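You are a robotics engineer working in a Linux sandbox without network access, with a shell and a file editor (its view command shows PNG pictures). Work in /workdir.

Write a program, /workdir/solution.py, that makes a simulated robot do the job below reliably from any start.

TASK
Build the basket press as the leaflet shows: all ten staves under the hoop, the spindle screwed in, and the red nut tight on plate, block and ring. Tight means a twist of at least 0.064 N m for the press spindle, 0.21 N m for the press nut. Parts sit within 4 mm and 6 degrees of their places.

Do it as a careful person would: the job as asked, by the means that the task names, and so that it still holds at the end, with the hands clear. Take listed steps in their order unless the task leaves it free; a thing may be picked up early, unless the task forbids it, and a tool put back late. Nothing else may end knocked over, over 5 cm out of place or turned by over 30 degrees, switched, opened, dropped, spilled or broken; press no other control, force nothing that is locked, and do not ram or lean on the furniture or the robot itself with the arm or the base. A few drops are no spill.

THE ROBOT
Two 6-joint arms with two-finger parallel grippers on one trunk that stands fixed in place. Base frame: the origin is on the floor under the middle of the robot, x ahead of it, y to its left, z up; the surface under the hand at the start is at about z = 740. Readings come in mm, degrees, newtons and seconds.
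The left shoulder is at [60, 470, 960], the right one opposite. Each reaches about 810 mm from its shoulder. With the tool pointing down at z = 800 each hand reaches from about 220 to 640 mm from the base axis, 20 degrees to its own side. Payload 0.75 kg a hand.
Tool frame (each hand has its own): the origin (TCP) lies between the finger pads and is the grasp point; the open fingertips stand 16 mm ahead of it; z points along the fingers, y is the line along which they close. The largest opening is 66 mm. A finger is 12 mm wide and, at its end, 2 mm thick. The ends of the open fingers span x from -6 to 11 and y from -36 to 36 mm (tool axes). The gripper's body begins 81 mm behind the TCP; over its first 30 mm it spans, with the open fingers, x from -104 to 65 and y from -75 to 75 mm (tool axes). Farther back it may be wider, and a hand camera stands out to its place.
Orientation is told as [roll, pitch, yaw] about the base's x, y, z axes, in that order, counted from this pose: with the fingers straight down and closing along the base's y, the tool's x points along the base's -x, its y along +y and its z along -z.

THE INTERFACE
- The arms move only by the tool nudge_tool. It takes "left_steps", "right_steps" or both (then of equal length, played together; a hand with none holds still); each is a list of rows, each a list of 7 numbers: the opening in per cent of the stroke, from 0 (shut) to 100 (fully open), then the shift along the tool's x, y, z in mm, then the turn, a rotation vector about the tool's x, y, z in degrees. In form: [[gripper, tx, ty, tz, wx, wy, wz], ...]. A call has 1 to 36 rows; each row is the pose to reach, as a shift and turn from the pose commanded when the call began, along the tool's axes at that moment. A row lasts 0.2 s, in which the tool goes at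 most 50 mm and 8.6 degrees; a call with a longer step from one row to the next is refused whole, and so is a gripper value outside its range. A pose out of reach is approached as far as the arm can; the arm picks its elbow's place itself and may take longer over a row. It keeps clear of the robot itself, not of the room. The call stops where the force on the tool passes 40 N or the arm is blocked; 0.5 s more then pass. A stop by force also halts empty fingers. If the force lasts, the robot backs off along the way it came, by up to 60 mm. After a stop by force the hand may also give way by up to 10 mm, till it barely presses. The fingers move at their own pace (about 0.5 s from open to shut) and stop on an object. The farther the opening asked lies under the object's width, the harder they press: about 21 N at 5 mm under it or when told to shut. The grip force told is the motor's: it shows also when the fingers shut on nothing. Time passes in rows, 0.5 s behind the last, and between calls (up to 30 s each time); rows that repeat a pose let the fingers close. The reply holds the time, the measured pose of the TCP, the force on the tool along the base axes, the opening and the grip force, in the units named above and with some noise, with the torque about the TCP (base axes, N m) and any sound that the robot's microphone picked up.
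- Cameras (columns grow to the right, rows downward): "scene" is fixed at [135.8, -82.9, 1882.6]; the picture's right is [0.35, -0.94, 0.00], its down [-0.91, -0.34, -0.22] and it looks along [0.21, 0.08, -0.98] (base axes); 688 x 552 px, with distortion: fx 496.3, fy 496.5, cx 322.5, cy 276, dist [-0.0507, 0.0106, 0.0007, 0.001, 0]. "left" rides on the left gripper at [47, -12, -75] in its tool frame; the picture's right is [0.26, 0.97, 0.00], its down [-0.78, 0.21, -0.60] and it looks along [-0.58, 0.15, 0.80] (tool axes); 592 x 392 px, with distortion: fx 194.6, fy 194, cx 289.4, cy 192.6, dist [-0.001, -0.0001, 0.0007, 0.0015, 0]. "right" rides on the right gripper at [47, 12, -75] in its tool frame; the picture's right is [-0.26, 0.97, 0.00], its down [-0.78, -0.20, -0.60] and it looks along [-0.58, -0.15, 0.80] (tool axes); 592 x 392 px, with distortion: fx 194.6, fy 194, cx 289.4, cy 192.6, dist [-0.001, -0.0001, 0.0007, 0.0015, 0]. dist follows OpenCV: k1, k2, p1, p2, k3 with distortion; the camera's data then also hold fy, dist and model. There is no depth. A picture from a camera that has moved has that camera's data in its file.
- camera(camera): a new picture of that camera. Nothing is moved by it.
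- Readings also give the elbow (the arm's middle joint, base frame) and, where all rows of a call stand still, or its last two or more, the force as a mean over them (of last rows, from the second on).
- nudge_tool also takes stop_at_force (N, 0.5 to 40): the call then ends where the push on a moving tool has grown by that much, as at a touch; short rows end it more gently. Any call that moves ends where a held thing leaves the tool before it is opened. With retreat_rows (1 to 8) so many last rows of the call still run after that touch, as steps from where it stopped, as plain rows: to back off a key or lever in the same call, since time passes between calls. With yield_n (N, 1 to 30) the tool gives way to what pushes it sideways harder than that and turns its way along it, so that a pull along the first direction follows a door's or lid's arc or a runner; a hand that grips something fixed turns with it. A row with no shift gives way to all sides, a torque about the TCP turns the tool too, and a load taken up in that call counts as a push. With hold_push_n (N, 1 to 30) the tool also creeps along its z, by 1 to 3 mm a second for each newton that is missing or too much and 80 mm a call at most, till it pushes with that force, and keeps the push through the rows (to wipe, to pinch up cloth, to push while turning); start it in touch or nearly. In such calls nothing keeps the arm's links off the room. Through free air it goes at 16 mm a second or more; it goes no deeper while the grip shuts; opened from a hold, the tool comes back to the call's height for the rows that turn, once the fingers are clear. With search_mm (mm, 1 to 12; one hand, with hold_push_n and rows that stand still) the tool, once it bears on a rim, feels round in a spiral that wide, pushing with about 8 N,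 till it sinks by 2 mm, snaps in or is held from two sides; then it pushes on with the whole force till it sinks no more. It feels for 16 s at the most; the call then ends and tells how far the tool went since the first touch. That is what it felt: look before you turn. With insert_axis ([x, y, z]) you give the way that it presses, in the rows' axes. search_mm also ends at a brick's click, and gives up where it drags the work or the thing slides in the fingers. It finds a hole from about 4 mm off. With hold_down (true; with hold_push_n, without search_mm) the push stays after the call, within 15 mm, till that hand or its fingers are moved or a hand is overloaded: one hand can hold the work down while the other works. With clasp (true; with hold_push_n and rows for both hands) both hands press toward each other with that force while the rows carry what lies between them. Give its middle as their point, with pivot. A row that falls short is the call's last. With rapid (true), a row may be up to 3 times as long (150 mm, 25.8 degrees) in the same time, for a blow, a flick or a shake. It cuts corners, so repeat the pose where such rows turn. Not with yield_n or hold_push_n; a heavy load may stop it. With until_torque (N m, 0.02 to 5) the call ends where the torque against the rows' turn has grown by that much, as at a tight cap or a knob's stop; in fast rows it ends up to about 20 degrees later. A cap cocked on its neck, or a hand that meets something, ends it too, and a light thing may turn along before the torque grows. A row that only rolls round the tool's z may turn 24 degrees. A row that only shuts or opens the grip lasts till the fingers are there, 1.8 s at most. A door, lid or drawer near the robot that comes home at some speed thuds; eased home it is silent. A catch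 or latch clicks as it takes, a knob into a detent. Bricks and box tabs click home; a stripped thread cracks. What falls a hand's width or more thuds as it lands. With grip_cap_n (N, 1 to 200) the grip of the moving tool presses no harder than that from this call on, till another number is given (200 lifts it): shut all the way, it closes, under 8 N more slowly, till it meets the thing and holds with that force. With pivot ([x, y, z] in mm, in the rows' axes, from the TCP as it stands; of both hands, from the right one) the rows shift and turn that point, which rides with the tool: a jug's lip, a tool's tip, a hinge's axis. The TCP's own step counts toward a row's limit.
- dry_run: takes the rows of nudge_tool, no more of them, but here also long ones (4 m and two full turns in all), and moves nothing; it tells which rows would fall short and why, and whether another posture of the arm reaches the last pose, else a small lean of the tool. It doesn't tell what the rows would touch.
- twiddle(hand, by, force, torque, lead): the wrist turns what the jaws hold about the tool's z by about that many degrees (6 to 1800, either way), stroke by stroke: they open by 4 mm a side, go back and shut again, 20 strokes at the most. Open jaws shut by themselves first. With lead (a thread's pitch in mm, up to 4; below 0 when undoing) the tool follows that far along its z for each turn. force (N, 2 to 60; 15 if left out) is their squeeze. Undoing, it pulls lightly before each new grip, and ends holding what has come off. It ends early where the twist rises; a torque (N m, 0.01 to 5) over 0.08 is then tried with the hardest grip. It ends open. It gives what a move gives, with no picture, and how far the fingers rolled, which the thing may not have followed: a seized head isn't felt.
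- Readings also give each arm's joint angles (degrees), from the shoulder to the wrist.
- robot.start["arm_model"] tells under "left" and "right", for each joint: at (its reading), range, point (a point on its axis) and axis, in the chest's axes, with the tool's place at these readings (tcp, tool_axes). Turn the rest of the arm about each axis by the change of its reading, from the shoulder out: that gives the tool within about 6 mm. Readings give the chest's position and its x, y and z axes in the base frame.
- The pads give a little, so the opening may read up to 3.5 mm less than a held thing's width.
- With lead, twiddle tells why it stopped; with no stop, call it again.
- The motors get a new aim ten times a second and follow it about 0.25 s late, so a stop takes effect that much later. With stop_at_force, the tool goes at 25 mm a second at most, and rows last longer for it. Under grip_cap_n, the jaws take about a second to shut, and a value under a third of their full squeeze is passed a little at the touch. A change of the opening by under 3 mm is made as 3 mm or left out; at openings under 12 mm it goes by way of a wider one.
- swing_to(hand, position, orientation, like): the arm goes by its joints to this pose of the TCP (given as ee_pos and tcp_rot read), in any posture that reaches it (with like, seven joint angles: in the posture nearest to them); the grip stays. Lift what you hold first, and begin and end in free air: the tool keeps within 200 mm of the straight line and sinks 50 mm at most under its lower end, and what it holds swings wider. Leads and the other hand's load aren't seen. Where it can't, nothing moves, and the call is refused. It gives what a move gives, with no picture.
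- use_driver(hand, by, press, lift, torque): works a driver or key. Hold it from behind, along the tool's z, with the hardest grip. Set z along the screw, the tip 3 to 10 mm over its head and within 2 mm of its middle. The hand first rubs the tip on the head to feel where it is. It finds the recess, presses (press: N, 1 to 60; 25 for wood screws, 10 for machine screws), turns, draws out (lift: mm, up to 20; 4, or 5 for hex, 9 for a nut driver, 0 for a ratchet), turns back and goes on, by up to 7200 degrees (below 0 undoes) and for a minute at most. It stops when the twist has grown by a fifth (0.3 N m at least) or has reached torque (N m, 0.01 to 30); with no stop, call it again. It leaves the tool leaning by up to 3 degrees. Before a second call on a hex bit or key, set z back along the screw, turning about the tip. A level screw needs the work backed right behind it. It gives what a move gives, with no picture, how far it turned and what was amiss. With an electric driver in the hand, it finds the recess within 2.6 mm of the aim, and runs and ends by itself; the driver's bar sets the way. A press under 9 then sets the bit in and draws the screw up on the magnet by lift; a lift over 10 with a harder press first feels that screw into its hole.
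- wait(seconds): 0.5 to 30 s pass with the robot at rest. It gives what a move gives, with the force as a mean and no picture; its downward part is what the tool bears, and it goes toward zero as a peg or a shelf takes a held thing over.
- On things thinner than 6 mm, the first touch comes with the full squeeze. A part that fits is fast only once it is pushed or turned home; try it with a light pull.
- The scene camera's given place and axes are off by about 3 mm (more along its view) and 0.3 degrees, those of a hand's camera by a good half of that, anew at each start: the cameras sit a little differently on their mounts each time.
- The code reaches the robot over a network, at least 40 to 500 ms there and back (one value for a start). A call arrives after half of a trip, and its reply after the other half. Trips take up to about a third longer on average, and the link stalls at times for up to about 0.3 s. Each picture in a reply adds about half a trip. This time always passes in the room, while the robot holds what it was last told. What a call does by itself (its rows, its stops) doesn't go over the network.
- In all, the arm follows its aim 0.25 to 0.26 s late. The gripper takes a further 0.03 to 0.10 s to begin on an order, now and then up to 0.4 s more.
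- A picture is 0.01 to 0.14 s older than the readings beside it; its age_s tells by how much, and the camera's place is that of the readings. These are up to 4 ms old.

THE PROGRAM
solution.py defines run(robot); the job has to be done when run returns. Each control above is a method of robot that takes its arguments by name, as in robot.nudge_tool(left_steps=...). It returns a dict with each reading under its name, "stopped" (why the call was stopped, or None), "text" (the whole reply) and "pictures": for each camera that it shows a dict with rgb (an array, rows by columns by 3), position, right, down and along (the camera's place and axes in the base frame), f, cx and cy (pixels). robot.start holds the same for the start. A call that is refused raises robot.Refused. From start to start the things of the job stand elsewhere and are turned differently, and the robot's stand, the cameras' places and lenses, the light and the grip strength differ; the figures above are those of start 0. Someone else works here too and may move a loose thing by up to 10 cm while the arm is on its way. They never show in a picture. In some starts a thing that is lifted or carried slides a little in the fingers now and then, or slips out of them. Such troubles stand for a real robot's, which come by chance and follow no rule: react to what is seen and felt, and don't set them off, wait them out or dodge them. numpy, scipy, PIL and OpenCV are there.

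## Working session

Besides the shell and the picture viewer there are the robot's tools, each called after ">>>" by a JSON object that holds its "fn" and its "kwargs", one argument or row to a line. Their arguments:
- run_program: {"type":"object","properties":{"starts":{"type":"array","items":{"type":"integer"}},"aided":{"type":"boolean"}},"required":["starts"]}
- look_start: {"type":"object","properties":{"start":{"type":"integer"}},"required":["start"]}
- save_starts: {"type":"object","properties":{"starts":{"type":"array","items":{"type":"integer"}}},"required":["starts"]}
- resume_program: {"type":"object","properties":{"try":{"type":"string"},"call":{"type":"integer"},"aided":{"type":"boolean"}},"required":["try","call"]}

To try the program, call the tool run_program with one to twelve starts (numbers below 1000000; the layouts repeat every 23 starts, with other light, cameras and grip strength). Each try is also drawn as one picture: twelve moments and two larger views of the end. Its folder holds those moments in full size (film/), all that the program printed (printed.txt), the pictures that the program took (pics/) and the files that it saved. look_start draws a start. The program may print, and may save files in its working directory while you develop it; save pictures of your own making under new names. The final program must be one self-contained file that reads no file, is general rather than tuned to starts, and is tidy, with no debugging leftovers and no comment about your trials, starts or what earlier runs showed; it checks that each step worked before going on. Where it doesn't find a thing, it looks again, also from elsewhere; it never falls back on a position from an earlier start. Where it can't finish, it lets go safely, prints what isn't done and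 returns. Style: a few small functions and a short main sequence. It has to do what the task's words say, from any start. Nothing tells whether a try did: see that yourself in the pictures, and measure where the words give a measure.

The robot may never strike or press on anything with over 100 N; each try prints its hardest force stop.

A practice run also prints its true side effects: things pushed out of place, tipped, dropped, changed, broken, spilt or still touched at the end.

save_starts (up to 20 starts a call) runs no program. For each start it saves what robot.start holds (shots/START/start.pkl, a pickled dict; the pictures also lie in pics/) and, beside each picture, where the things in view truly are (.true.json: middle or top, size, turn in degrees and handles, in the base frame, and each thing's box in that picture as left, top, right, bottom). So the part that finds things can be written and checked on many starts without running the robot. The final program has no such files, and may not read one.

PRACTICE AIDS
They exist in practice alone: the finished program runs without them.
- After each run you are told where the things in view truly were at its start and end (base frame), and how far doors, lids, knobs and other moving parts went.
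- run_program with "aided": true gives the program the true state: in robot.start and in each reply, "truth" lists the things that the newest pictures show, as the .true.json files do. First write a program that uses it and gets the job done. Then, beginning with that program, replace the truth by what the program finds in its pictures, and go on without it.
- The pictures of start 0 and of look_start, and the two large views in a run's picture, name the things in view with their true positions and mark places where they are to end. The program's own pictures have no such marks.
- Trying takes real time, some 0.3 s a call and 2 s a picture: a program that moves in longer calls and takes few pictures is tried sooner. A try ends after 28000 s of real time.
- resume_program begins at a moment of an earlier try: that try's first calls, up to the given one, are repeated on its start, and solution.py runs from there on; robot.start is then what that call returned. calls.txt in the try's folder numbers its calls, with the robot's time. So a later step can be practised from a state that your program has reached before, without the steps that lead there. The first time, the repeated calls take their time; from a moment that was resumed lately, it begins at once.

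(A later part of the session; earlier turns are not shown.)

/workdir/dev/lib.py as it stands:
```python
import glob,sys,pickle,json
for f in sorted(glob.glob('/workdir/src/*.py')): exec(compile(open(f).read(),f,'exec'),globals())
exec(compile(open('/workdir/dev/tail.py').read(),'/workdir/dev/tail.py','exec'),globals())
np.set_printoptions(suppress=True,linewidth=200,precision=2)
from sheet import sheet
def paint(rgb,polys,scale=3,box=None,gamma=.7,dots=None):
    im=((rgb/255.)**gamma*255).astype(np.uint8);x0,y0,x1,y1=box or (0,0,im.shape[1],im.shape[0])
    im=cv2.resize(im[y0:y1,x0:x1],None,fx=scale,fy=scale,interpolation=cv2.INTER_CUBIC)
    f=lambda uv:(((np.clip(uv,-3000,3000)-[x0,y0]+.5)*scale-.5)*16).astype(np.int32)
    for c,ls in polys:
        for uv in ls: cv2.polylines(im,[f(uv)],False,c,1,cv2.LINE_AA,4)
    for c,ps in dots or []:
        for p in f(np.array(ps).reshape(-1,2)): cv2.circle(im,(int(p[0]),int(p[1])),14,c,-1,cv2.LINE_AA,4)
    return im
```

```bash
cd /workdir && cat src/e_travel.py src/f_survey.py
```

```text
# ---------------------------------------------------------------- moving through free air

def leave(cell, arm):
    """Draws the hand out into the open, unless it is there."""
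    space, T = Space(cell, arm), arm.link.pose()
    if space.gap(arm.q, arm.width) < ROOMY - 5:
        out = space.way_out(T, arm.width)
        say('  leave', arm.side, out)  #dbg
        if out is None:
            arm.slide(T[:3, 3], 45 * UP)
        else:
            arm.line(shifted(T, out), 15)


def travel(cell, arm, q):
    if abs(q - arm.q).max() > .04:
        leave(cell, arm)
        stops = Space(cell, arm).route(arm.q, q)
        if stops is None:
            raise Trouble(f'no free way for the {arm.side} arm')
        for stop in stops:
            arm.swing(stop)


def park(cell, arm):
    travel(cell, arm, REST[arm.side])
    if not arm.held and arm.opening < OPEN:
        arm.grip(OPEN)


def approach(cell, arm, T, shortest):
    """Swings the hand to where a straight move leads to T. Returns the direction back from there."""
    out = Space(cell, arm).way_out(T, arm.width, shortest)
    say('  approach', arm.side, out)  #dbg
    if out is None:
        raise Trouble(f'no room for the {arm.side} hand')
    travel(cell, arm, arm.link.solve(shifted(T, out)))
    return unit(out)


def post(cell, arm, things, postures=None):
    """Sends a free hand to where it can watch the things, clear of the other arm's postures. Returns it in a list."""
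    q = None if arm.held else vantage(cell, arm, things, postures)
    if q is None or Space(cell, arm).route(arm.q, q) is None:
        return []
    travel(cell, arm, q)
    return [arm]


def inspect(cell, things):
    """A close picture of the things, in a list, from the nearest free hand that can get one."""
    for arm in cell.arms:
        park(cell, arm)
    for arm in sorted(cell.arms, key=lambda arm: norm(things[0].pose()[:3, 3] - SHOULDER[arm.side])):
        if post(cell, arm, things):
            return [cell.view(arm)]
    return []
# ---------------------------------------------------------------- finding things

MESH = 2.                         # mm per cell of the maps
BENCH = (130, 898), (-700, 596)
YAWS = {'base': range(-18, 18, 6), 'leaflet': range(-8, 9, 2), 'rack': range(0, 180, 3), 'nut': range(0, 180, 8),
        'holder': range(0, 90, 10)}
STATIONS = [[(350, 360, -5, -8), (450, 360, 22, -8), (450, 100, 22, -8), (350, 100, -5, -8)],     # x, y, tilt, azimuth
            [(300, 230, -15, -8), (540, 420, 45, 0), (540, 220, 45, -8), (480, 40, 38, -25)]]
UNSEEN = Body(box((200, 900), (-700, 900), (TABLE, 915))), np.eye(4)
NEXT_WORKPLACE = Body(box((150, 900), (440, 1200), (TABLE, 860)), box((150, 900), (700, 1200), (TABLE, 960)))


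def plan_edges(parts):
    """The level edges that show from above, by height: places and doubled directions, as complex numbers."""
    eye, out = np.array([0, 0, 1e5]), {}
    lines = [tf(T, line) for body, T in parts for solid in body.solids for line in solid.edges(tf(inv(T), eye))]
    for a, b in (pair for line in lines for pair in pairwise(line) if abs(pair[0][2] - pair[1][2]) < .1):
        n = int(norm(b - a) / MESH) + 1
        points = a + (np.arange(n)[:, None] + .5) / n * (b - a)
        hidden = np.any([s.hides(tf(inv(T), eye), tf(inv(T), points), -.6) for body, T in parts for s in body.solids], axis=0)
        for x, y, z in points[~hidden]:
            out.setdefault(round(z / 4) * 4, []).append((x + 1j * y, norm(b - a) / n * np.exp(2j * heading(b - a))))
    return {z: np.array(edges).T for z, edges in out.items()}


def edge_map(view, X, Y, z):
    """The picture's edges laid onto the plane at that height, as doubled directions."""
    uv = view.project(np.dstack([X, Y, np.full_like(X, TABLE + z)]), view.eye())
    image = np.log(view.sample(uv).clip(0) + 12)
    slope = cv2.Sobel(image, -1, 1, 0) - 1j * cv2.Sobel(image, -1, 0, 1)
    return ((slope ** 2).sum(2) / ((abs(slope) ** 2).sum(2) + .25) * view.inside(uv)).astype(np.complex64)


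def match_map(edges, spectra, yaw, slack):
    """How well the edges, turned by yaw, match all pictures at each place, give or take slack."""
    total, stencils, size = sum(abs(d).sum() for _, d in edges.values()), {}, 2 * int(slack / MESH) + 1
    for z, (places, directions) in edges.items():
        stencil, at = np.zeros_like(spectra[0][z]), np.round(places * np.exp(1j * yaw) / MESH)
        np.add.at(stencil, (at.real.astype(int), at.imag.astype(int)), directions * np.exp(2j * yaw) / total)
        stencils[z] = fft2(stencil).conj()
    matches = (ifft2(sum(spectrum[z] * stencils[z] for z in edges)).real.clip(0) for spectrum in spectra)
    return cv2.blur(sum(cv2.dilate(m, np.ones((size, size))) ** 2 for m in matches), (size // 2 | 1,) * 2)


def candidates(cell, thing, views, slack):
    """Places on the table where the thing may stand, the likeliest first."""
    kit = cell.kit(thing)
    edges = plan_edges([(thing.body, np.eye(4))] + [(t.body, t.local()) for t in kit[1:]])
    X, Y = np.meshgrid(*[np.arange(*span, MESH) for span in BENCH], indexing='ij')
    spectra = [{z: fft2(edge_map(view, X, Y, z)) for z in edges} for view in views]
    score, turned = np.zeros_like(X), np.zeros_like(X)
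    for yaw in radians(YAWS.get(thing.kind, [0])):
        match = match_map(edges, spectra, yaw, slack)
        turned[match > score], score = yaw, np.maximum(score, match)
    ground = np.c_[X.ravel(), Y.ravel(), np.full(X.size, TABLE + 3)]
    for other in (t for t in cell.things if t not in kit and t.parent is None):
        points = tf(inv(other.pose()), ground)
        score[np.min([s.distance(points) for s in other.body.solids], axis=0).reshape(X.shape) < 8] = 0
    while score.max() > 0:
        best = np.unravel_index(score.argmax(), score.shape)
        yield flat(X[best], Y[best], TABLE, turned[best])
        score[np.hypot(X - X[best], Y - Y[best]) < 25] = 0


def find(cell, thing, views):
    """Looks for a thing that stands on the table. Returns whether it is there."""
    belief, slack, trials = cell.belief, 24 if thing.kind == 'base' else 8, []
    sigma = (slack * .7, 25 if thing.kind == 'leaflet' else slack * .7, .2, .1, .1, 4)
    x, P = belief.x, belief.P
    for T in islice(candidates(cell, thing, views, slack), 4):
        belief.x, belief.P = x.copy(), P.copy()
        thing.put(T, sigma)
        trials.append((fit_all(views, cell.kit(thing), .55), T, belief.x, belief.P))
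        if trials[-1][0] > .8:
            break
    say('  find', thing.kind, [(round(float(t[0]), 2), t[1][:2, 3].tolist()) for t in trials])  #dbg
    for share, T, *state in sorted(trials, key=lambda trial: -trial[0])[:2]:
        thing.put(T, sigma)
        belief.x, belief.P = state
        if share > .6 or share > .3 and refit(inspect(cell, cell.kit(thing)), cell.kit(thing)) > .5:
            return True
    belief.x, belief.P = x, P
    thing.put(NOWHERE, sigma)
    return False


def scan(cell, stations):
    """Pictures of the table: one from above with the arms out of the way, and one from each hand at each station."""
    for arm in sorted(cell.arms, key=lambda arm: -abs(arm.link.pose()[1, 3])):
        park(cell, arm)
    views = [cell.view()]
    for arm in (arm for arm in cell.arms if not arm.held):
        side = np.sign(SHOULDER[arm.side][1])
        for x, y, tilt, azimuth in stations:
            q = arm.link.solve(pose(leaning(side * radians(azimuth), radians(tilt)), (x, side * y, 985)))
            if q is not None:
                travel(cell, arm, q)
                views.append(cell.view(arm))
        park(cell, arm)
    return views


def survey(cell, things):
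    """Finds these things, wherever they stand. Till then the arms keep above all that may be on the table."""
    views = []
    cell.fences.append(UNSEEN)
    try:
        for stations in STATIONS:
            views += scan(cell, stations)
            things = [thing for thing in things if not find(cell, thing, views)]
            if not things:
                return
    finally:
        cell.fences.pop()
    raise Trouble('not found: ' + ', '.join(thing.kind for thing in things))


def find_parts(cell):
    things = [cell.add(kind) for kind in ('base', 'leaflet', 'rack', 'hoop', 'plate', 'nut', 'holder', 'block', 'ring')]
    for slot in SLOTS:
        cell.add('stave', cell.the('rack'), slot, 18)
    cell.add('spindle', cell.the('holder'), flat(0, 0, 6), 34)
    survey(cell, things)
    base = cell.the('base')
    cell.fences += [(NEXT_WORKPLACE, flat(0, base.pose()[1, 3], 0)), (leaflet_body(900), cell.the('leaflet').pose())]
```

```bash
cd /workdir && cat src/g_handle.py src/h_screw.py src/i_main.py
```

```text
# ---------------------------------------------------------------- picking and placing

SEEN = .42                        # the share of a thing's edges that proves it to be there
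OFFSETS = [(0, 0), (0, 0), (2, 0), (-1, 1.7), (-1, -1.7)]


def sight(cell, thing, eyes, anchor=None):
    """Fits the anchor's parts and then the thing in new pictures. Returns the share of the thing found."""
    views = [cell.view(eye) for eye in eyes]
    anchor = anchor or thing.parent
    if isinstance(anchor, Thing):
        refit(views, [t for t in cell.kit(anchor) if t is not thing])
    return refit(views, [thing])


def reach_for(cell, arm, thing, tool, opening):
    """Sets the open fingers at the pose tool in the thing's frame, looking on the way that it is still there."""
    if not cell.other(arm).held:
        park(cell, cell.other(arm))
    leave(cell, arm)
    arm.grip(opening)
    back = approach(cell, arm, thing.pose() @ tool, 45)
    for near in (False, True):
        if near:
            arm.line(shifted(thing.pose() @ tool, 4 * back))
        if sight(cell, thing, [arm]) < SEEN:
            raise Trouble(f'the {thing.kind} is not where it was')
    arm.settle(np.zeros(3), (thing.pose() @ tool)[:3, 3], .8)


def close_on(arm, grip, name):
    arm.grip(0)
    if abs(arm.width - grip.width + 1) > 3.5:
        raise Trouble(f'the fingers missed the {name}')


def pick(cell, arm, grip, thing, angle):
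    """Takes the thing from where it stands, or from the other hand."""
    other, tool = cell.other(arm), flat(0, 0, 0, angle) @ grip.tool
    reach_for(cell, arm, thing, tool, grip.spread)
    miss = inv(arm.link.pose()) @ thing.pose() @ tool
    close_on(arm, grip, thing.kind)
    say('  gripped', arm.width, 'miss', miss[:3, 3], np.degrees(rotvec(miss[:3, :3])))  #dbg
    squared = twist([miss[0, 3], 0, miss[2, 3], 0, rotvec(miss[:3, :3])[1], 0])
    thing.put(squared @ inv(grip.tool), IN_HAND, arm.link, pose(p=(3, 0, 8)))
    arm.held = thing
    if other.held:
        other.held = None
        other.grip(grip.spread + 10)
        park(cell, other)
    arm.settle(np.zeros(3), arm.link.pose()[:3, 3] + (thing.depth + 10) * UP, 2)
    thing.depth = 0
    leave(cell, arm)
    sight(cell, thing, [arm])
    say('  in hand', err(thing.local() @ grip.tool, np.eye(4)), truth(cell, thing))  #dbg


def align(cell, arm, seat, height, offset, eyes):
    """Brings the held part's foot to that height over the seat."""
    thing = arm.held
    for _ in range(4):
        sight(cell, thing, eyes, seat.parent)
        goal = tf(seat.pose(height), (*offset, 0))
        miss = norm((goal - thing.pose()[:3, 3]) * [1, 1, .3])
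        say('  align', err(thing.pose(), seat.pose(height, heading((inv(seat.pose()) @ thing.pose())[:, 0]))), truth(cell, thing))  #dbg
        arm.settle(thing.local()[:3, 3], goal)
        if miss < 2.5:
            return


def descend(arm, goal, mouth):
    """Lowers the held part's foot to the goal, or till it bears on something. Returns the way asked for in vain."""
    foot, owed = arm.held.local()[:3, 3], 0.
    at = tf(arm.link.pose(), foot)
    while owed < 9 and at[2] > goal[2] + .5:
        step = min(at[2] - goal[2] + 1, 5 if at[2] > mouth - 12 else 12)
        across = (goal - at)[:2] * (at[2] > mouth + 1.5 and owed < 2)
        arm.slide(at, np.r_[across, -step])
        before, at = at, tf(arm.link.pose(), foot)
        owed = max(owed + step - before[2] + at[2], 0)
        say('  down', at - goal, '%.1f' % owed, arm.force)  #dbg
    return owed


def start_thread(arm, seat, angle):
    """Turns the held part into its thread and pulls on it. Returns the way asked for in vain, downward."""
    hand = inv(arm.held.local())
    arm.trace([seat.pose(-5, a) @ hand for a in np.linspace(angle, angle - seat.sweep, 10)[1:]])
    at = arm.link.pose()[:3, 3]
    arm.slide(at, 22 * UP)
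    say('  pulled', arm.link.pose()[:3, 3] - at, arm.force, truth(arm.cell, arm.held))  #dbg
    return arm.link.pose()[2, 3] - at[2] - 22


def lower(cell, arm, seat, angle, drop, eyes):
    """Lets the held part down into the seat, trying beside the first place if it won't go in."""
    thing = arm.held
    for offset in OFFSETS:
        arm.line(seat.pose(seat.mouth + 7, angle) @ inv(thing.local()))
        align(cell, arm, seat, seat.mouth + 5, offset, eyes)
        owed = descend(arm, tf(seat.pose(drop), (*offset, -2 * (drop == 0))), seat.pose(seat.mouth)[2, 3])
        if seat.sweep:
            owed = start_thread(arm, seat, angle)
        arm.link.jolt()
        sight(cell, thing, eyes, seat.parent)
        height = (inv(seat.pose()) @ thing.pose())[2, 3]
        say('  height %.1f owed %.1f' % (height, owed), truth(cell, thing))  #dbg
        arm.shift(.7 * owed * UP)
        if height < (6 if seat.sweep else max(drop + 3.5, min(seat.mouth - 8, drop + 12))):
            return
        arm.slide(thing.pose()[:3, 3], max(seat.mouth + 7 - height, 0) * UP)
    raise Trouble(f'the {thing.kind} does not go into its place')


def seated(thing, T):
    miss = inv(T) @ thing.pose()
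    return norm(miss[:3, 3]) < 3 and miss[2, 2] > cos(radians(4))


def place(cell, arm, grip, seat, planned):
    """Puts the held part on the seat, lets go, and checks that it stands there."""
    thing, other, space = arm.held, cell.other(arm), Space(cell, arm, loaded=False)
    grip = grip._replace(tool=inv(thing.local()))
    angle, drop = roomiest(space, grip, rated(arm, gives(seat, grip)), np.inf).choice or planned

    def tool(height, turn=0.):
        return seat.pose(height, angle - turn) @ inv(thing.local())

    approach(cell, arm, tool(seat.mouth + HOVER), 12)
    sight(cell, thing, [arm], seat.parent)
    eyes = [arm]
    if thing.kind != 'stave':
        arm.line(tool(seat.mouth + HOVER))
        postures = [arm.link.solve(T) for T in (tool(drop), tool(drop, seat.sweep), tool(drop + 50, seat.sweep))]
        eyes += post(cell, other, [thing, seat.parent or thing], [arm.q] + [q for q in postures if q is not None])
    lower(cell, arm, seat, angle, drop, eyes)
    arm.grip(grip.spread)
    arm.held, thing.depth = None, seat.mouth
    thing.put(seat.local @ flat(0, 0, 0, angle - seat.sweep), IN_SEAT if seat.parent else ON_TABLE, seat.parent)
    leave(cell, arm)
    share = sight(cell, thing, eyes)
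    say('  placed', err(thing.pose(), seat.pose(0, angle - seat.sweep)), truth(cell, thing))  #dbg
    if share < SEEN or seat.parent and not seated(thing, seat.pose()):
        raise Trouble(f'the {thing.kind} is not in its place')


# ---------------------------------------------------------------- getting a part to its seat

OFFER = Seat(None, flat(380, 0, 810), {radians(a): 0 for a in (-90, -75, 75, 90)}, 0, (0,))      # held out in the air


class Ghost(namedtuple('Ghost', 'kind depth T')):
    """A part as it would stand somewhere."""

    def pose(self):
        return self.T


def pocket(cell, k):
    return Seat(cell.the('base'), POCKETS[k], {radians(a + skew): abs(skew) for a in (0, 180) for skew in (0, 4, -4)}, 18, (0, 5, 9))


def stopovers(cell, kind):
    """Free places where a part can stand for a while."""
    if kind == 'spindle':
        return [Seat(cell.the('holder'), flat(0, 0, 6), evenly(24), 34, (0, 8))]
    if kind == 'stave':
        feet = np.array([thing.pose()[:3, 3] for thing in cell.things])
        seats = [pocket(cell, k) for k in range(10)] + [Seat(cell.the('rack'), S, evenly(2), 18, (0, 5, 9)) for S in SLOTS]
        return [seat for seat in seats if norm(feet - seat.pose()[:3, 3], axis=1).min() > 15]
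    spots = [flat(x, y, TABLE) for y in (0, 70, -70, 140, -140, 250, -250) for x in (360, 300, 420)]
    return [Seat(None, T, evenly(24), 0, (1,)) for T in spots
            if all(t.body.distance(tf(inv(t.pose()) @ T, BODIES[kind].cloud), 30) > 25 for t in cell.things)]


def next_move(cell, things, seat, grips):
    """A plan for one of the things, and where it ends: on the seat or, if that is too awkward, half way."""
    kind, arms = things[0].kind, [arm for arm in cell.arms if not arm.held]
    plan, end = choose(cell, things, seat, grips, arms), seat
    ideal = choose(cell, [], seat, grips, arms) if plan.cost > 15 else plan
    least = plan.cost - 10
    if len(arms) == 2 and ideal.cost < least:
        if kind == 'spindle':
            first = choose(cell, things, OFFER, PASSING_GRIPS, [cell.other(ideal.arm)])
            return (first, OFFER) if first.cost < least else (plan, seat)
        for stop in islice(stopovers(cell, kind), 10):
            second = choose(cell, [Ghost(kind, stop.mouth, stop.pose())], seat, grips, arms)
            first = choose(cell, things, stop, grips, arms) if second.cost < least else second
            if max(first.cost, second.cost) < least:
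                plan, end, least = first, stop, max(first.cost, second.cost) - 2
    return plan, end


def recover(cell, thing):
    """After a mishap: frees the hands and makes sure where the thing is."""
    for arm in cell.arms:
        if arm.held and arm.width < 4:
            arm.held = None
            thing.put(flat(*thing.pose()[:2, 3], TABLE), ON_TABLE)
        if not arm.held and arm.opening == 0:
            arm.grip(arm.width + 10)
        leave(cell, arm)
    if not isinstance(thing.parent, Linkage):
        support = thing.parent or thing
        views = inspect(cell, [thing, support])
        if min(refit(views, cell.kit(support)), refit(views, [thing])) < SEEN:
            survey(cell, [support])


def install(cell, kind, seat):
    """Brings a part of that kind onto the seat, and returns it."""
    things, grips = [t for t in cell.things if t.kind == kind and t not in cell.fitted], GRIPS[kind]
    plan = end = None
    for tries_left in range(6, -1, -1):
        try:
            if not (plan and plan.arm.held and end is not OFFER):
                plan, end = next_move(cell, things, seat, grips)
                if plan.arm is None:
                    raise Trouble(f'neither hand can bring the {kind} to its place')
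                say('plan', kind, describe(plan), 'to', 'seat' if end is seat else end.pose()[:3, 3], now(cell))  #dbg
                pick(cell, plan.arm, plan.grip, *plan.take.choice)
                things = [plan.arm.held]
            if end is OFFER:
                travel(cell, plan.arm, plan.arm.link.solve(plan.give.poses[0]))
                continue
            place(cell, plan.arm, plan.grip, end, plan.give.choice)
            if end is seat:
                cell.fitted.append(things[0])
                return things[0]
        except Trouble as trouble:
            say('TROUBLE', trouble, now(cell))  #dbg
            if not tries_left or plan.arm is None:
                raise
            grips = [grip for grip in grips if grip is not plan.grip]
            recover(cell, plan.take.choice[0])
    raise Trouble(f'the {kind} is not in its place')
# ---------------------------------------------------------------- screwing

PITCH = 2.
SPINDLE_HOME, NUT_HOME = FLOOR - 10, FLOOR + 120      # heights of their feet over the table when tight
CRANK, WING = 38., 17.5                               # where a finger pushes on a wing: radius and height
FIRST, LAST = radians(275), radians(45)               # bearings between which a stroke on the nut runs


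def height_of(cell, thing):
    return (inv(cell.the('base').pose()) @ thing.pose())[2, 3]


def widest_stroke(cell, spindle):
    """Hand, grip and directions of the fingers (falling) for the longest stroke on the spindle."""
    best = (-np.inf,)
    for arm in cell.arms:
        space, ahead = Space(cell, arm, [REST[cell.other(arm).side]]), heading(spindle.pose()[:3, 3] - SHOULDER[arm.side])
        for grip in GRIPS['spindle']:
            run = []
            for angle in ahead + radians(np.arange(90, -91, -5)):
                q = arm.link.solve(flat(*spindle.pose()[:3, 3], angle) @ grip.tool)
                run = run[-20:] + [angle] if strain(q) < 12 and space.gap(q, grip.spread, 6) > 5 else []
                best = max(best, (len(run) - grip.cost / 2, arm, grip, run), key=lambda option: option[0])
    if len(best[3]) < 5:
        raise Trouble('neither hand can turn the spindle')
    return best[1:]


def screw_spindle(cell, spindle):
    """Turns the spindle stroke by stroke till the twist rises, then on till the jaws slip."""
    arm, grip, angles = widest_stroke(cell, spindle)
    say('strokes', arm.side, len(angles) * 5 - 5, describe(Plan(0, arm, grip, None, None)), now(cell))  #dbg
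    base, foot, tight = cell.the('base'), height_of(cell, spindle), 0

    def sweep(angles, **options):
        return arm.trace([flat(*tf(base.pose(), (0, 0, foot)), angle) @ grip.tool for angle in angles], **options)

    reach_for(cell, arm, spindle, inv(spindle.pose()) @ flat(*spindle.pose()[:3, 3], angles[0]) @ grip.tool, grip.spread)
    turns_due, turned = (foot - SPINDLE_HOME) / PITCH, 0.
    while tight < 2 and turned < turns_due + 2.5:
        close_on(arm, grip, 'spindle')
        resisted = sweep(angles[1:8]) if tight else sweep(angles[1:], until_torque=.04)
        stroke = [a for a in angles if sin(a - heading((arm.link.pose() @ inv(grip.tool))[:, 0])) > 0]
        turned += max(len(stroke) - 1, 3) * 5 / 360
        foot = max(foot - PITCH * len(stroke) * 5 / 360, SPINDLE_HOME)
        tight += bool(tight or resisted and turned > turns_due - 1.2)
        say('  stroke', len(stroke) * 5, '%.2f of %.2f' % (turned, turns_due), resisted, arm.width, arm.force, truth(cell, spindle))  #dbg
        arm.grip(grip.spread)
        sweep(stroke[::-1] or angles[:1])
        arm.settle(np.zeros(3), tf(flat(*tf(base.pose(), (0, 0, foot)), angles[0]), grip.tool[:3, 3]), 2.5)
    spindle.put(flat(0, 0, SPINDLE_HOME), IN_SEAT, base)
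    leave(cell, arm)
    if sight(cell, spindle, [arm]) < SEEN or not seated(spindle, base.pose() @ flat(0, 0, SPINDLE_HOME)):
        raise Trouble('the spindle is not screwed home')
    say('  home', height_of(cell, spindle) - SPINDLE_HOME)  #dbg


class Crank(namedtuple('Crank', 'arm ahead tilt')):
    """A way to push the nut's wings round with shut fingers. Bearings count from the direction ahead."""

    def tool(self, nut, bearing, lift=0.):
        azimuth = self.ahead + np.interp(bearing, (LAST, FIRST), radians([-22, 28]))
        at = nut.pose()[:3, 3] + rot(2, self.ahead + bearing) @ (CRANK, 0, lift)
        return pose(p=at) @ pinch(azimuth, self.tilt, 0, WING)


def best_crank(cell, nut):
    best, least = None, np.inf
    for arm in cell.arms:
        space = Space(cell, arm, [REST[cell.other(arm).side]], [nut])
        for turn, tilt in product(range(-30, 31, 10), range(15, 66, 5)):
            crank = Crank(arm, heading(nut.pose()[:3, 3] - SHOULDER[arm.side]) + radians(turn), radians(tilt))
            postures = [arm.link.solve(crank.tool(nut, b, lift)) for b in np.linspace(LAST, FIRST, 6) for lift in (-10, 42)]
            cost = max(map(strain, postures)) + ((tilt - 25) / 8) ** 2
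            if cost < least and min(space.gap(q, 0, 5) for q in postures[::2]) > 3:
                best, least = crank, cost
    if best is None:
        raise Trouble('neither hand can turn the nut')
    return best


def push_wing(crank, nut, bearings, friction):
    """Pushes on step by step, noting the force. Returns whether it rose over what the joints' friction explains."""
    for bearing in bearings:
        crank.arm.trace([crank.tool(nut, bearing + radians(a)) for a in (7.5, 0)])
        push = crank.arm.force @ rot(2, crank.ahead + bearing)[:, 1]
        earlier = friction.setdefault(round(bearing, 2), [])
        say('  push %.0f %.1f' % (np.degrees(bearing), push), np.array(earlier), truth(crank.arm.cell, nut))  #dbg
        if push > min(earlier + [14]) + 11:
            return True
        earlier.append(max(push, 3))
    return False


def screw_nut(cell, nut):
    """Pushes the nut's wings round, half a turn a stroke, till it is tight."""
    crank, base, friction = best_crank(cell, nut), cell.the('base'), {}
    arm, steps = crank.arm, np.arange(LAST, FIRST, radians(15))[::-1]
    say('crank', arm.side, np.degrees(crank[1:]), now(cell))  #dbg
    park(cell, cell.other(arm))
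    leave(cell, arm)
    arm.grip(0)
    approach(cell, arm, crank.tool(nut, LAST, 42), 6)
    arm.line(crank.tool(nut, LAST, 42))
    for _ in range(24):
        if sight(cell, nut, [arm]) < SEEN and sight(cell, nut, post(cell, cell.other(arm), [nut])) < SEEN:
            raise Trouble('the nut is not where it was')
        entry = FIRST - (FIRST - radians(40) + crank.ahead - heading(nut.pose()[:, 0])) % pi
        height, bearings = height_of(cell, nut) - NUT_HOME, steps[steps < entry - .05]
        say('  entry %.0f height %.1f' % (np.degrees(entry), height), truth(cell, nut))  #dbg
        arm.trace([crank.tool(nut, b, 42) for b in np.linspace(LAST, entry, 9)] + [crank.tool(nut, entry, h) for h in (28, 14, 0)])
        if height > 5:
            tight = arm.trace([crank.tool(nut, b) for b in bearings])
        else:
            tight = push_wing(crank, nut, bearings, friction)
        finger = (heading(arm.link.pose()[:3, 3] - nut.pose()[:3, 3]) - crank.ahead) % (2 * pi)
        arm.trace([crank.tool(nut, min(finger + .25, FIRST), h) for h in (0, 14, 28, 42)])
        yaw = crank.ahead + finger - radians(18) - heading(base.pose()[:, 0])
        nut.put(flat(0, 0, NUT_HOME + max(height - PITCH / 2, 0), yaw), (.3, .3, 1, .2, .2, 12), base)
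        if tight:
            break
    share = sight(cell, nut, [arm])
    say('  home', height_of(cell, nut) - NUT_HOME, truth(cell, nut))  #dbg
    if not tight or share < SEEN or not seated(nut, base.pose() @ flat(0, 0, NUT_HOME)):
        raise Trouble('the nut is not tight on the ring')
# ---------------------------------------------------------------- the job

def axle_seat(cell, height, mouth, drops, sweep=0):
    return Seat(cell.the('base'), flat(0, 0, FLOOR + height), evenly(24), mouth, drops, radians(sweep))


def set_staves(cell, pockets):
    """Fills these pockets, the most awkward first, while there is still room round them."""
    def ease(k):
        return -choose(cell, [], pocket(cell, k), [g for g in GRIPS['stave'] if g.width < 20], cell.arms).cost

    pockets = [k for k in pockets if all(norm(t.local()[:3, 3] - POCKETS[k][:3, 3]) > 9 for t in cell.fitted)]  #dbg
    for k in sorted(pockets, key=ease):
        say('POCKET', k, mark(cell))  #dbg
        install(cell, 'stave', pocket(cell, k))


def set_hoop(cell):
    install(cell, 'hoop', Seat(cell.the('base'), flat(0, 0, FLOOR + 85, radians(-72)), evenly(10), 15, (2, 5, 8)))


STEPS = {
    'finding the parts': find_parts,
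    'the first five staves': lambda cell: set_staves(cell, range(5)),
    'the other five staves': lambda cell: set_staves(cell, range(5, 10)),
    'the hoop': set_hoop,
    'starting the spindle': lambda cell: install(cell, 'spindle', axle_seat(cell, -1, 1, (0,), 45)),
    'screwing the spindle in': lambda cell: screw_spindle(cell, cell.the('spindle')),
    'the plate': lambda cell: install(cell, 'plate', axle_seat(cell, 0, 136, (3, 12, 20, 28, 36))),
    'the block': lambda cell: install(cell, 'block', axle_seat(cell, 88, 48, (3, 10, 18))),
    'the ring': lambda cell: install(cell, 'ring', axle_seat(cell, 110, 26, (3, 8))),
    'starting the nut': lambda cell: install(cell, 'nut', axle_seat(cell, 132.5, 3.5, (0,), 45)),
    'tightening the nut': lambda cell: screw_nut(cell, cell.the('nut')),
}


def stand_down(cell):
    for arm in cell.arms:
        leave(cell, arm)
    for arm in cell.arms:
        park(cell, arm)


def run(robot):
    cell, undone = Cell(robot), list(STEPS)
    cell, undone = resumed(cell, undone)  #dbg
    try:
        while undone:
            say('STEP', undone[0], mark(cell, undone))  #dbg
            STEPS[undone[0]](cell)
            undone.pop(0)
    except Trouble as trouble:
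        print(f'Stopped: {trouble}.')
    stand_down(cell)
    print('Not done: ' + ', '.join(undone) if undone else 'The press is built.')
```

```bash
cd /workdir && cat dev/tail.py dev/build.py dev/dry.py; ls dev; ls runs | tail -8
```

```text
# ================================================================ development only
import pickle, sys, types, time, os, traceback
np.set_printoptions(suppress=True, linewidth=200, precision=1)
RESUME = None
OUT, LOG = [], []


def say(*a):
    if not OUT:
        OUT.append(open('o.txt', 'w'))
    print('%4d' % LOG[0].n if LOG else '', *a, file=OUT[0], flush=True)


def err(A, B):
    E = inv(B) @ A
    return np.r_[E[:3, 3], np.degrees(rotvec(E[:3, :3]))]


def now(cell):
    return 't=%.0f cpu=%.0f' % (cell.robot.time, time.process_time())


def truth(cell, thing):
    name = dict(ring='thrust', holder='spindle', rack='stave holder', stave='oak').get(thing.kind, thing.kind)
    c = tf(thing.pose(), thing.body.middle)
    found = [t for t in cell.robot.truth if name in t['name']]
    if not found:
        return ''
    t = min(found, key=lambda t: norm(t['centre'] - c))
    return 'TRUE %s yaw %.0f tilt %s (mine %s)' % (np.array(t['centre']), t['yaw'], t['tilt'], c - t['centre'])


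def describe(p):
    if p.arm is None:
        return 'NONE'
    R = p.grip.tool
    text = '%s%.0f/w%.0f/t%.0f/z%.0f' % (p.arm.side[0].upper(), p.cost, p.grip.width, np.degrees(np.arctan2(-R[2, 0], -R[2, 2])), R[2, 3])
    return text + ('/d%d' % p.give.choice[1] if p.give and p.give.choice else '')


def register():
    module = sys.modules['prog'] = types.ModuleType('prog')
    for k, v in list(globals().items()):
        if isinstance(v, type) and v.__module__.split('.')[0] not in ('scipy', 'numpy', 'itertools', 'functools'):
            v.__module__ = 'prog'
            setattr(module, k, v)


def mark(cell, undone=None):
    if undone is not None:
        cell.undone = undone
    robot, cell.robot = cell.robot, None
    register()
    pickle.dump(cell, open('ck%04d.pkl' % robot.n, 'wb'))
    cell.robot = robot
    robot.save()
    return now(cell)


def resumed(cell, undone):
    if RESUME:
        register()
        robot, cell = cell.robot, pickle.load(open('/workdir/runs/%s/ck%04d.pkl' % RESUME, 'rb'))
        cell.robot, robot.n, undone = robot, RESUME[1], cell.undone
        for thing in cell.things:
            thing.body = BODIES[thing.kind]
        if hasattr(robot.robot, 'adopt'):
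            robot.robot.adopt(cell)
    return cell, undone


class Log:
    def __init__(s, robot):
        s.robot, s.start, s.Refused, s.n, s.time, s.truth = robot, dict(robot.start), robot.Refused, 0, 0, []
        if RESUME:
            s.start = pickle.load(open('/workdir/runs/%s/start.pkl' % RESUME[0], 'rb'))
        pickle.dump(s.start, open('start.pkl', 'wb'))
        s.log = []

    def __getattr__(s, name):
        def call(**k):
            try:
                r = getattr(s.robot, name)(**k)
            except s.robot.Refused as e:
                s.log.append((s.n, name, k, {'refused': str(e)}))
                say('REFUSED', name, e)
                raise
            s.n += 1
            s.time, s.truth = r.get('time', s.time), r.get('truth') or s.truth
            for cam, p in r.get('pictures', {}).items():
                p['tag'] = (cam, s.n)
            s.log.append((s.n, name, k, {**r, 'pictures': {c: {**p, 'rgb': None} for c, p in r.get('pictures', {}).items()}}))
            odd = [l for l in r.get('text', '').split('\n') if l and not l.startswith(('left', 'right', 'time', 'chest', 'taken'))]
            if odd or r.get('stopped'):
                say('  REPLY', name, r.get('stopped'), [l for l in odd if l != r.get('stopped')])
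            return r
        return call

    def save(s):
        pickle.dump(s.log, open('log.pkl', 'wb'))


job = run


def run(robot):
    LOG[:] = [Log(robot)]
    try:
        job(LOG[0])
    except Exception:
        say(traceback.format_exc())
        raise
    finally:
        say('END t=%.0f cpu=%.0f' % (LOG[0].time, time.process_time()))
        LOG[0].save()
"build.py [final | RUN CALL]"
import glob,sys,re
def source(final=False,resume=None):
    s='\n\n'.join(open(f).read() for f in sorted(glob.glob('/workdir/src/*.py')))
    if final: return ''.join(l for l in s.splitlines(True) if not l.rstrip().endswith('#dbg'))
    return s+open('/workdir/dev/tail.py').read().replace('RESUME = None','RESUME = %r'%(resume,))
if __name__=='__main__':
    a=sys.argv[1:]
    s=source(a==['final'],(a[0],int(a[1])) if len(a)==2 else None);compile(s,'solution.py','exec')
    open('/workdir/solution.py','w').write(s);print(len(s.splitlines()),'lines')
"whole job on the kinematic stand-in, with perfect vision: dry.py starts"
import lib,os,time,io
from lib import *
from fake import Fake
from sv import load
os.makedirs('/tmp/fake',exist_ok=True)
WIDTH=lambda:0
class Bot(Fake):
    def nudge_tool(s,until_torque=None,**k):
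        r=super().nudge_tool(**k);s.strokes=getattr(s,'strokes',0)+bool(until_torque)
        return r
def one(n):
    d=f'/tmp/fake/{n}';os.makedirs(d,exist_ok=True);os.chdir(d);lib.OUT.clear();bot=Bot(n)
    c0,views,tr,T=load(n);sys.modules['lib']=lib
    P=json.load(open('/workdir/dev/places.json'))[str(n)]
    def find(cell,thing,views): thing.put(flat(*P[thing.kind][:2],740,P[thing.kind][2]),ON_TABLE);return True
    lib.find=find;lib.refit=lambda v,t:1.;lib.mark=lambda *a:''
    def close_on(arm,grip,name): bot.hold=lambda h:grip.width-1 if h==arm.side else bot.w[h];arm.grip(0);bot.hold=lambda h:bot.w[h] if any(a.side==h and (a.held or name=='spindle' and a.cell.undone_[0].startswith('screwing')) for a in arm.cell.arms) or bot.fresh(h) else 0.
    bot.hold=lambda h:0.
    def close_on(arm,grip,name):
        arm.grip(0);bot.w[arm.side]=arm.width=grip.width-1;bot.hold=lambda h:bot.w[h]
    lib.close_on=close_on
    st=lib.start_thread0=getattr(lib,'start_thread0',lib.start_thread)
    def start_thread(arm,seat,angle):
        st(arm,seat,angle);arm.line(seat.pose(0,angle-seat.sweep)@inv(arm.held.local()));return 0
    lib.start_thread=start_thread
    sn=lib.screw_nut0=getattr(lib,'screw_nut0',lib.screw_nut);pw=lib.pw0=getattr(lib,'pw0',lib.push_wing)
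    def screw_nut(cell,nut): bot.hold=lambda h:0.;sn(cell,nut)
    lib.screw_nut=screw_nut
    lib.push_wing=lambda crank,nut,b,f:pw(crank,nut,b,f) or height_of(crank.arm.cell,nut)<NUT_HOME+.1
    t=time.time();lib.run(bot)
    L=open('o.txt').read().split('\n')
    print(n,'calls',bot.n,'pics',bot.pics,'sim %.0f cpu %.0f'%(bot.t,time.time()-t),' | '.join(re.sub(r' t=.*','',l[5:]).replace('plan ','').replace(' to seat','').replace('stave ','') for l in L if l[5:].startswith(('plan','TROUBLE','strokes','crank'))),flush=True)
import re
for n in map(int,sys.argv[1:]):
    try: one(n)
    except Exception: traceback.print_exc()
B0.pkl
C0.pkl
V.pkl
V2.pkl
__pycache__
ba.py
ba2.py
ba3.py
basepos.py
build.py
crop.py
ctl.py
ctl2.py
dims.py
dims2.py
dry.py
exp.py
fake.py
g1.py
g2.py
g3.py
kin.py
lib.py
logbot.py
mont.py
mont2.py
moved.py
places.json
rep.py
rob.py
sheet.py
sv.py
t1.py
t10.py
t11.py
t12.py
t13.py
t14.py
t15.py
t16.py
t17.py
t18.py
t19.py
t2.py
t20.py
t21.py
t22.py
t3.py
t4.py
t5.py
t6.py
t7.py
t8.py
t9.py
tab.py
tail.py
tune.py
tune2.py
vis.py
029_start19
029_start20
029_start21
029_start22
030_start0
030_start1
030_start17
030_start8
```

View /workdir/start0/pics/000_scene.png

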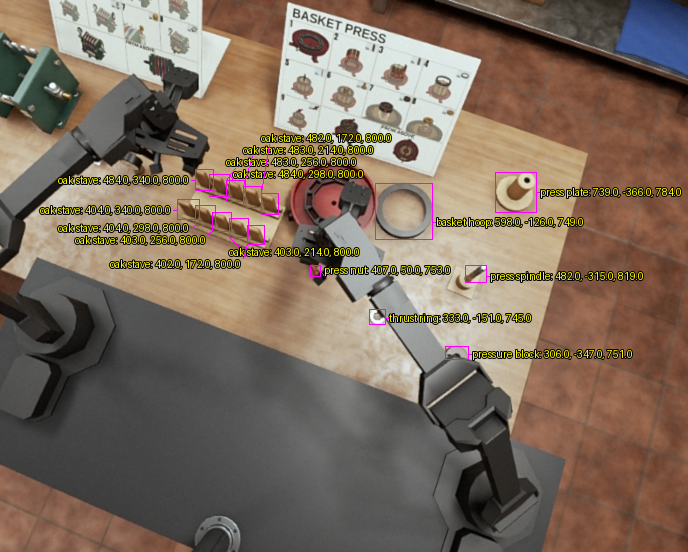

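```bash
cd /workdir && grep -v "down \[" runs/030_start0/o.txt | cut -c1-190 | sed -n 1,130p
```

```text
   0 STEP finding the parts t=0 cpu=0
  24   find base [(0.72, [544.0, 34.0]), (0.7, [566.0, 22.0]), (0.71, [564.0, 50.0]), (0.73, [532.0, 12.0])]
  24   find leaflet [(0.9, [696.0, 52.0])]
  24   find rack [(0.7, [428.0, 260.0]), (0.34, [404.0, 252.0]), (0.7, [422.0, 234.0]), (0.29, [410.0, 278.0])]
  24   find hoop [(0.83, [590.0, -124.0])]
  24   find plate [(0.69, [734.0, -356.0]), (0.26, [594.0, -122.0]), (0.18, [570.0, -130.0]), (0.19, [590.0, -148.0])]
  24   find nut [(0.6, [398.0, 50.0]), (0.29, [324.0, -148.0]), (0.46, [530.0, 516.0]), (0.42, [606.0, 106.0])]
  26     fit nut 1 0.53 5 ['l26:0.57/35']
  26   find holder [(0.71, [480.0, -306.0]), (0.18, [296.0, -342.0]), (0.21, [510.0, 284.0]), (0.15, [610.0, -126.0])]
  26   find block [(0.67, [300.0, -344.0]), (0.1, [852.0, -358.0]), (0.22, [328.0, -146.0]), (0.27, [606.0, -140.0])]
  26   find ring [(0.56, [326.0, -148.0]), (0.45, [538.0, 528.0]), (0.31, [554.0, 554.0]), (0.36, [488.0, 128.0])]
  29     fit ring 1 0.60 5 ['r29:0.73/26']
  29 STEP the first five staves t=73 cpu=46
  29 POCKET 0 t=73 cpu=47
  29 plan stave L14/w28/t60/z103/d0 to seat t=73 cpu=47
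  31   approach left [ 0.  0. 50.]
  33     fit rack 10 0.79 0 ['l33:0.80/433']
  33     fit stave 1 0.72 5 ['l33:0.84/55']
  35     fit rack 10 0.76 0 ['l35:0.77/436']
  35     fit stave 1 0.80 0 ['l35:0.84/94']
  39   gripped 27.1 miss [-0.8 -0.1 -0.2] [ 0.8 -0.3 -0.7]
  40   leave left [-15.5 -25.1  20.6]
  42     fit stave 1 0.82 0 ['l42:0.87/86']
  42   in hand [-1.2  0.2 -0.5  0.7 -1.5 -1.1] TRUE [386. 151. 847.] yaw -90 tilt 1 (mine [-6.9  1.4 -0.1])
  42   approach left [ 0.  0. 12.]
  46     fit base 1 0.00 5 [None]
  46     fit stave 1 0.91 0 ['l46:0.97/86']
  48     fit base 1 0.27 5 ['l48:0.24/17']
  48     fit stave 1 0.91 0 ['l48:0.97/86']
  48   align [ 0.1 -0.9  1.4 -0.2  0.3  0. ] TRUE [595.  11. 857.] yaw -90 tilt 1 (mine [-7.1  0.7 -0.6])
  53     fit base 1 0.80 0 ['l53:1.00/20']
  53     fit stave 1 0.73 0 ['l53:0.77/86']
  53   height 16.0 owed 9.8 TRUE [598.  11. 850.] yaw -90 tilt 2 (mine [-5.5 -1.2 -2. ])
  57     fit base 1 0.69 5 ['l57:1.00/11']
  57     fit stave 1 0.81 0 ['l57:0.86/86']
  57   align [-1.4 -0.3  0.8  0.   0.2 -0. ] TRUE [600.  36. 858.] yaw -89 tilt 3 (mine [-6.6 -0.3 -2.2])
  70     fit base 1 0.77 0 ['l70:0.86/43']
  70     fit stave 1 0.88 2 ['l70:0.93/83']
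  70   height -1.8 owed 9.6 TRUE [602.  35. 832.] yaw -89 tilt 2 (mine [-7.1  0.1 -1.8])
  72   leave left [-31.5  -0.3  17.4]
  74     fit base 1 0.88 0 ['l74:0.94/70']
  74     fit stave 1 0.82 0 ['l74:0.87/78']
  74   placed [-0.1  0.3 -1.8 -0.7 -0.3  0.5] TRUE [603.  35. 832.] yaw -90 tilt 1 (mine [-10.5   0.4  -1.8])
  74 POCKET 1 t=132 cpu=51
  74 plan stave L1/w10/t30/z97/d0 to seat t=132 cpu=51
  75   approach left [ -0.3 -25.   43.3]
  78     fit rack 9 0.70 5 ['l78:0.70/458']
  78     fit stave 1 0.59 5 ['l78:0.64/56']
  80     fit rack 9 0.75 0 ['l80:0.76/443']
  80     fit stave 1 0.74 0 ['l80:0.78/82']
  82   gripped 9.0 miss [ 0.3 -0.4  0.1] [-0.1  0.1  0. ]
  84   leave left [  0.3 -18.6  30.8]
  86     fit stave 1 0.86 0 ['l86:0.93/61']
  86   in hand [ 0.4  0.  -0.2  0.6  0.5  0.4] TRUE [402. 199. 857.] yaw -91 tilt 1 (mine [-7.4  0.7 -0.8])
  86   approach left [-1.  23.6  4.2]
  89     fit base 2 0.85 0 ['l89:0.87/158']
  89     fit stave 1 0.68 5 ['l89:0.79/63']
  91     fit base 2 0.91 0 ['l91:0.94/145']
  91     fit stave 1 0.71 5 ['l91:0.77/61']
  91   align [-3.4  0.6  1.4  0.3  0.9 -0. ] TRUE [590.  72. 859.] yaw 126 tilt 1 (mine [-9.3  0.8 -2.4])
  95     fit base 2 0.92 0 ['l95:0.95/141']
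  95     fit stave 1 0.74 0 ['l95:0.80/64']
  95   align [-0.7  0.4 -0.5  0.3  1.  -0. ] TRUE [591.  69. 856.] yaw 126 tilt 1 (mine [-8.6  1.1 -1.3])
 104     fit base 2 0.88 0 ['l104:0.91/161']
 104     fit stave 1 0.65 5 ['l104:0.75/61']
 104   height -1.9 owed 1.5 TRUE [591.  69. 832.] yaw 126 tilt 1 (mine [-9.1  0.3 -1.7])
 105   leave left [ 0.  0. 50.]
 107     fit base 2 0.91 0 ['l107:0.94/138']
 107     fit stave 1 0.79 0 ['l107:0.86/63']
 107   placed [-0.1 -0.1 -0.2 -0.3 -0.6 -0.1] TRUE [591.  69. 832.] yaw 126 tilt 0 (mine [-9.   1.6 -0. ])
 107 POCKET 3 t=177 cpu=55
 107 plan stave L1/w10/t20/z96/d0 to seat t=177 cpu=56
 108   approach left [ -0.3 -17.2  46.9]
 112     fit rack 8 0.50 5 ['l112:0.54/274']
 112     fit stave 1 0.59 5 ['l112:0.66/44']
 114     fit rack 8 0.55 5 ['l114:0.57/370']
 114     fit stave 1 0.78 2 ['l114:0.83/75']
 118   gripped 10.3 miss [-1.5  0.3 -2.1] [-2.6  0.3 -6.7]
 121   leave left [  1.7 -12.   33.9]
 123     fit stave 1 0.82 0 ['l123:0.90/50']
 123   in hand [-1.5  0.1 -1.9  0.3  0.  -0.2] TRUE [488. 162. 862.] yaw -99 tilt 6 (mine [-6.7 -0.3  2.5])
 123   approach left [-3.9 -1.3 11.3]
 127     fit base 3 0.83 0 ['l127:0.85/165']
 127     fit stave 1 0.75 0 ['l127:0.82/50']
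 129     fit base 3 0.88 0 ['l129:0.91/164']
 129     fit stave 1 0.71 5 ['l129:0.76/50']
 129   align [ 1.1  0.6  2.6  0.1 -0.2  0. ] TRUE [527.  91. 856.] yaw -162 tilt 2 (mine [-7.4 -0.1  1.9])
 138     fit base 3 0.85 0 ['l138:0.87/159']
 138     fit stave 1 0.77 2 ['l138:0.88/34']
 138   height 2.4 owed 10.6 TRUE [528.  89. 832.] yaw -162 tilt 1 (mine [-7.8  0.1  2.7])
 140   leave left [ 0.  0. 50.]
 142     fit base 3 0.82 0 ['l142:0.84/172']
 142     fit stave 1 0.73 0 ['l142:0.80/54']
 142   placed [-0.  -0.4 -0.5  0.7 -0.1 -0.6] TRUE [528.  89. 832.] yaw -162 tilt 1 (mine [-8.9  0.1 -0.1])
 142 POCKET 4 t=225 cpu=58
 142 plan stave L10/w10/t30/z97/d9 to seat t=225 cpu=60
 143   approach left [ -0.4 -25.1  43.2]
 147     fit rack 7 0.60 5 ['l147:0.61/440']
 147     fit stave 1 0.63 5 ['l147:0.67/48']
 149     fit rack 7 0.58 5 ['l149:0.61/438']
 149     fit stave 1 0.78 0 ['l149:0.83/82']
 152   gripped 9.1 miss [ 0.3 -0.2 -0.4] [-0.5 -0.2 -0.1]
 153   leave left [ -2.3 -18.   31.1]
 155     fit stave 1 0.85 0 ['l155:0.92/61']
 155   in hand [ 0.9  0.1 -0.7  0.6  0.   0.3] TRUE [408. 248. 860.] yaw -97 tilt 0 (mine [-6.6  2.  -0.5])
 155   approach left [-12.9 -19.8   4.2]
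 158     fit base 4 0.88 0 ['l158:0.90/242']
 158     fit stave 1 0.73 0 ['l158:0.79/61']
 160     fit base 4 0.85 0 ['l160:0.86/378']
 160     fit stave 1 0.83 0 ['l160:0.90/61']
 160   align [-1.6 -1.6 -5.5 -0.4 -0.1 -0. ] TRUE [499.  72. 852.] yaw 59 tilt 0 (mine [-8.4  0.  -2. ])
 164     fit base 4 0.89 0 ['l164:0.90/359']
 164     fit stave 1 0.72 0 ['l164:0.80/49']
 164   align [-1.   1.7  2.9 -0.2 -0.1 -0. ] TRUE [501.  70. 861.] yaw 59 tilt 0 (mine [-8.2 -0.2 -2.7])
 174     fit base 4 0.86 0 ['l174:0.87/380']
 174     fit stave 1 0.66 5 ['l174:0.79/42']
 174   height 11.6 owed 11.6 TRUE [499.  69. 846.] yaw 58 tilt 1 (mine [-8.  -0.7 -2. ])
 176   leave left [ 0.  0. 36.]
 178     fit base 4 0.90 0 ['l178:0.91/315']
 178     fit stave 1 0.55 5 ['l178:0.64/61']
 178   placed [ 0.1 -0.6 -0.7 -0.4 -0.5 -0. ] TRUE [499.  69. 832.] yaw 54 tilt 0 (mine [-8.3  1.4 -0.2])
 178 POCKET 2 t=275 cpu=64
 178 plan stave L2/w10/t20/z96/d5 to seat t=275 cpu=66
 179   approach left [ -2.2 -17.1  46.9]
 183     fit rack 6 0.50 5 ['l183:0.54/353']
 183     fit stave 1 0.68 5 ['l183:0.78/60']
 185     fit rack 6 0.54 5 ['l185:0.54/377']
 185     fit stave 1 0.72 5 ['l185:0.80/81']
 187   gripped 9.0 miss [-0.3 -0.6  0.2] [-0.   0.1 -0. ]
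 188   leave left [ -0.8 -13.   33.5]
```

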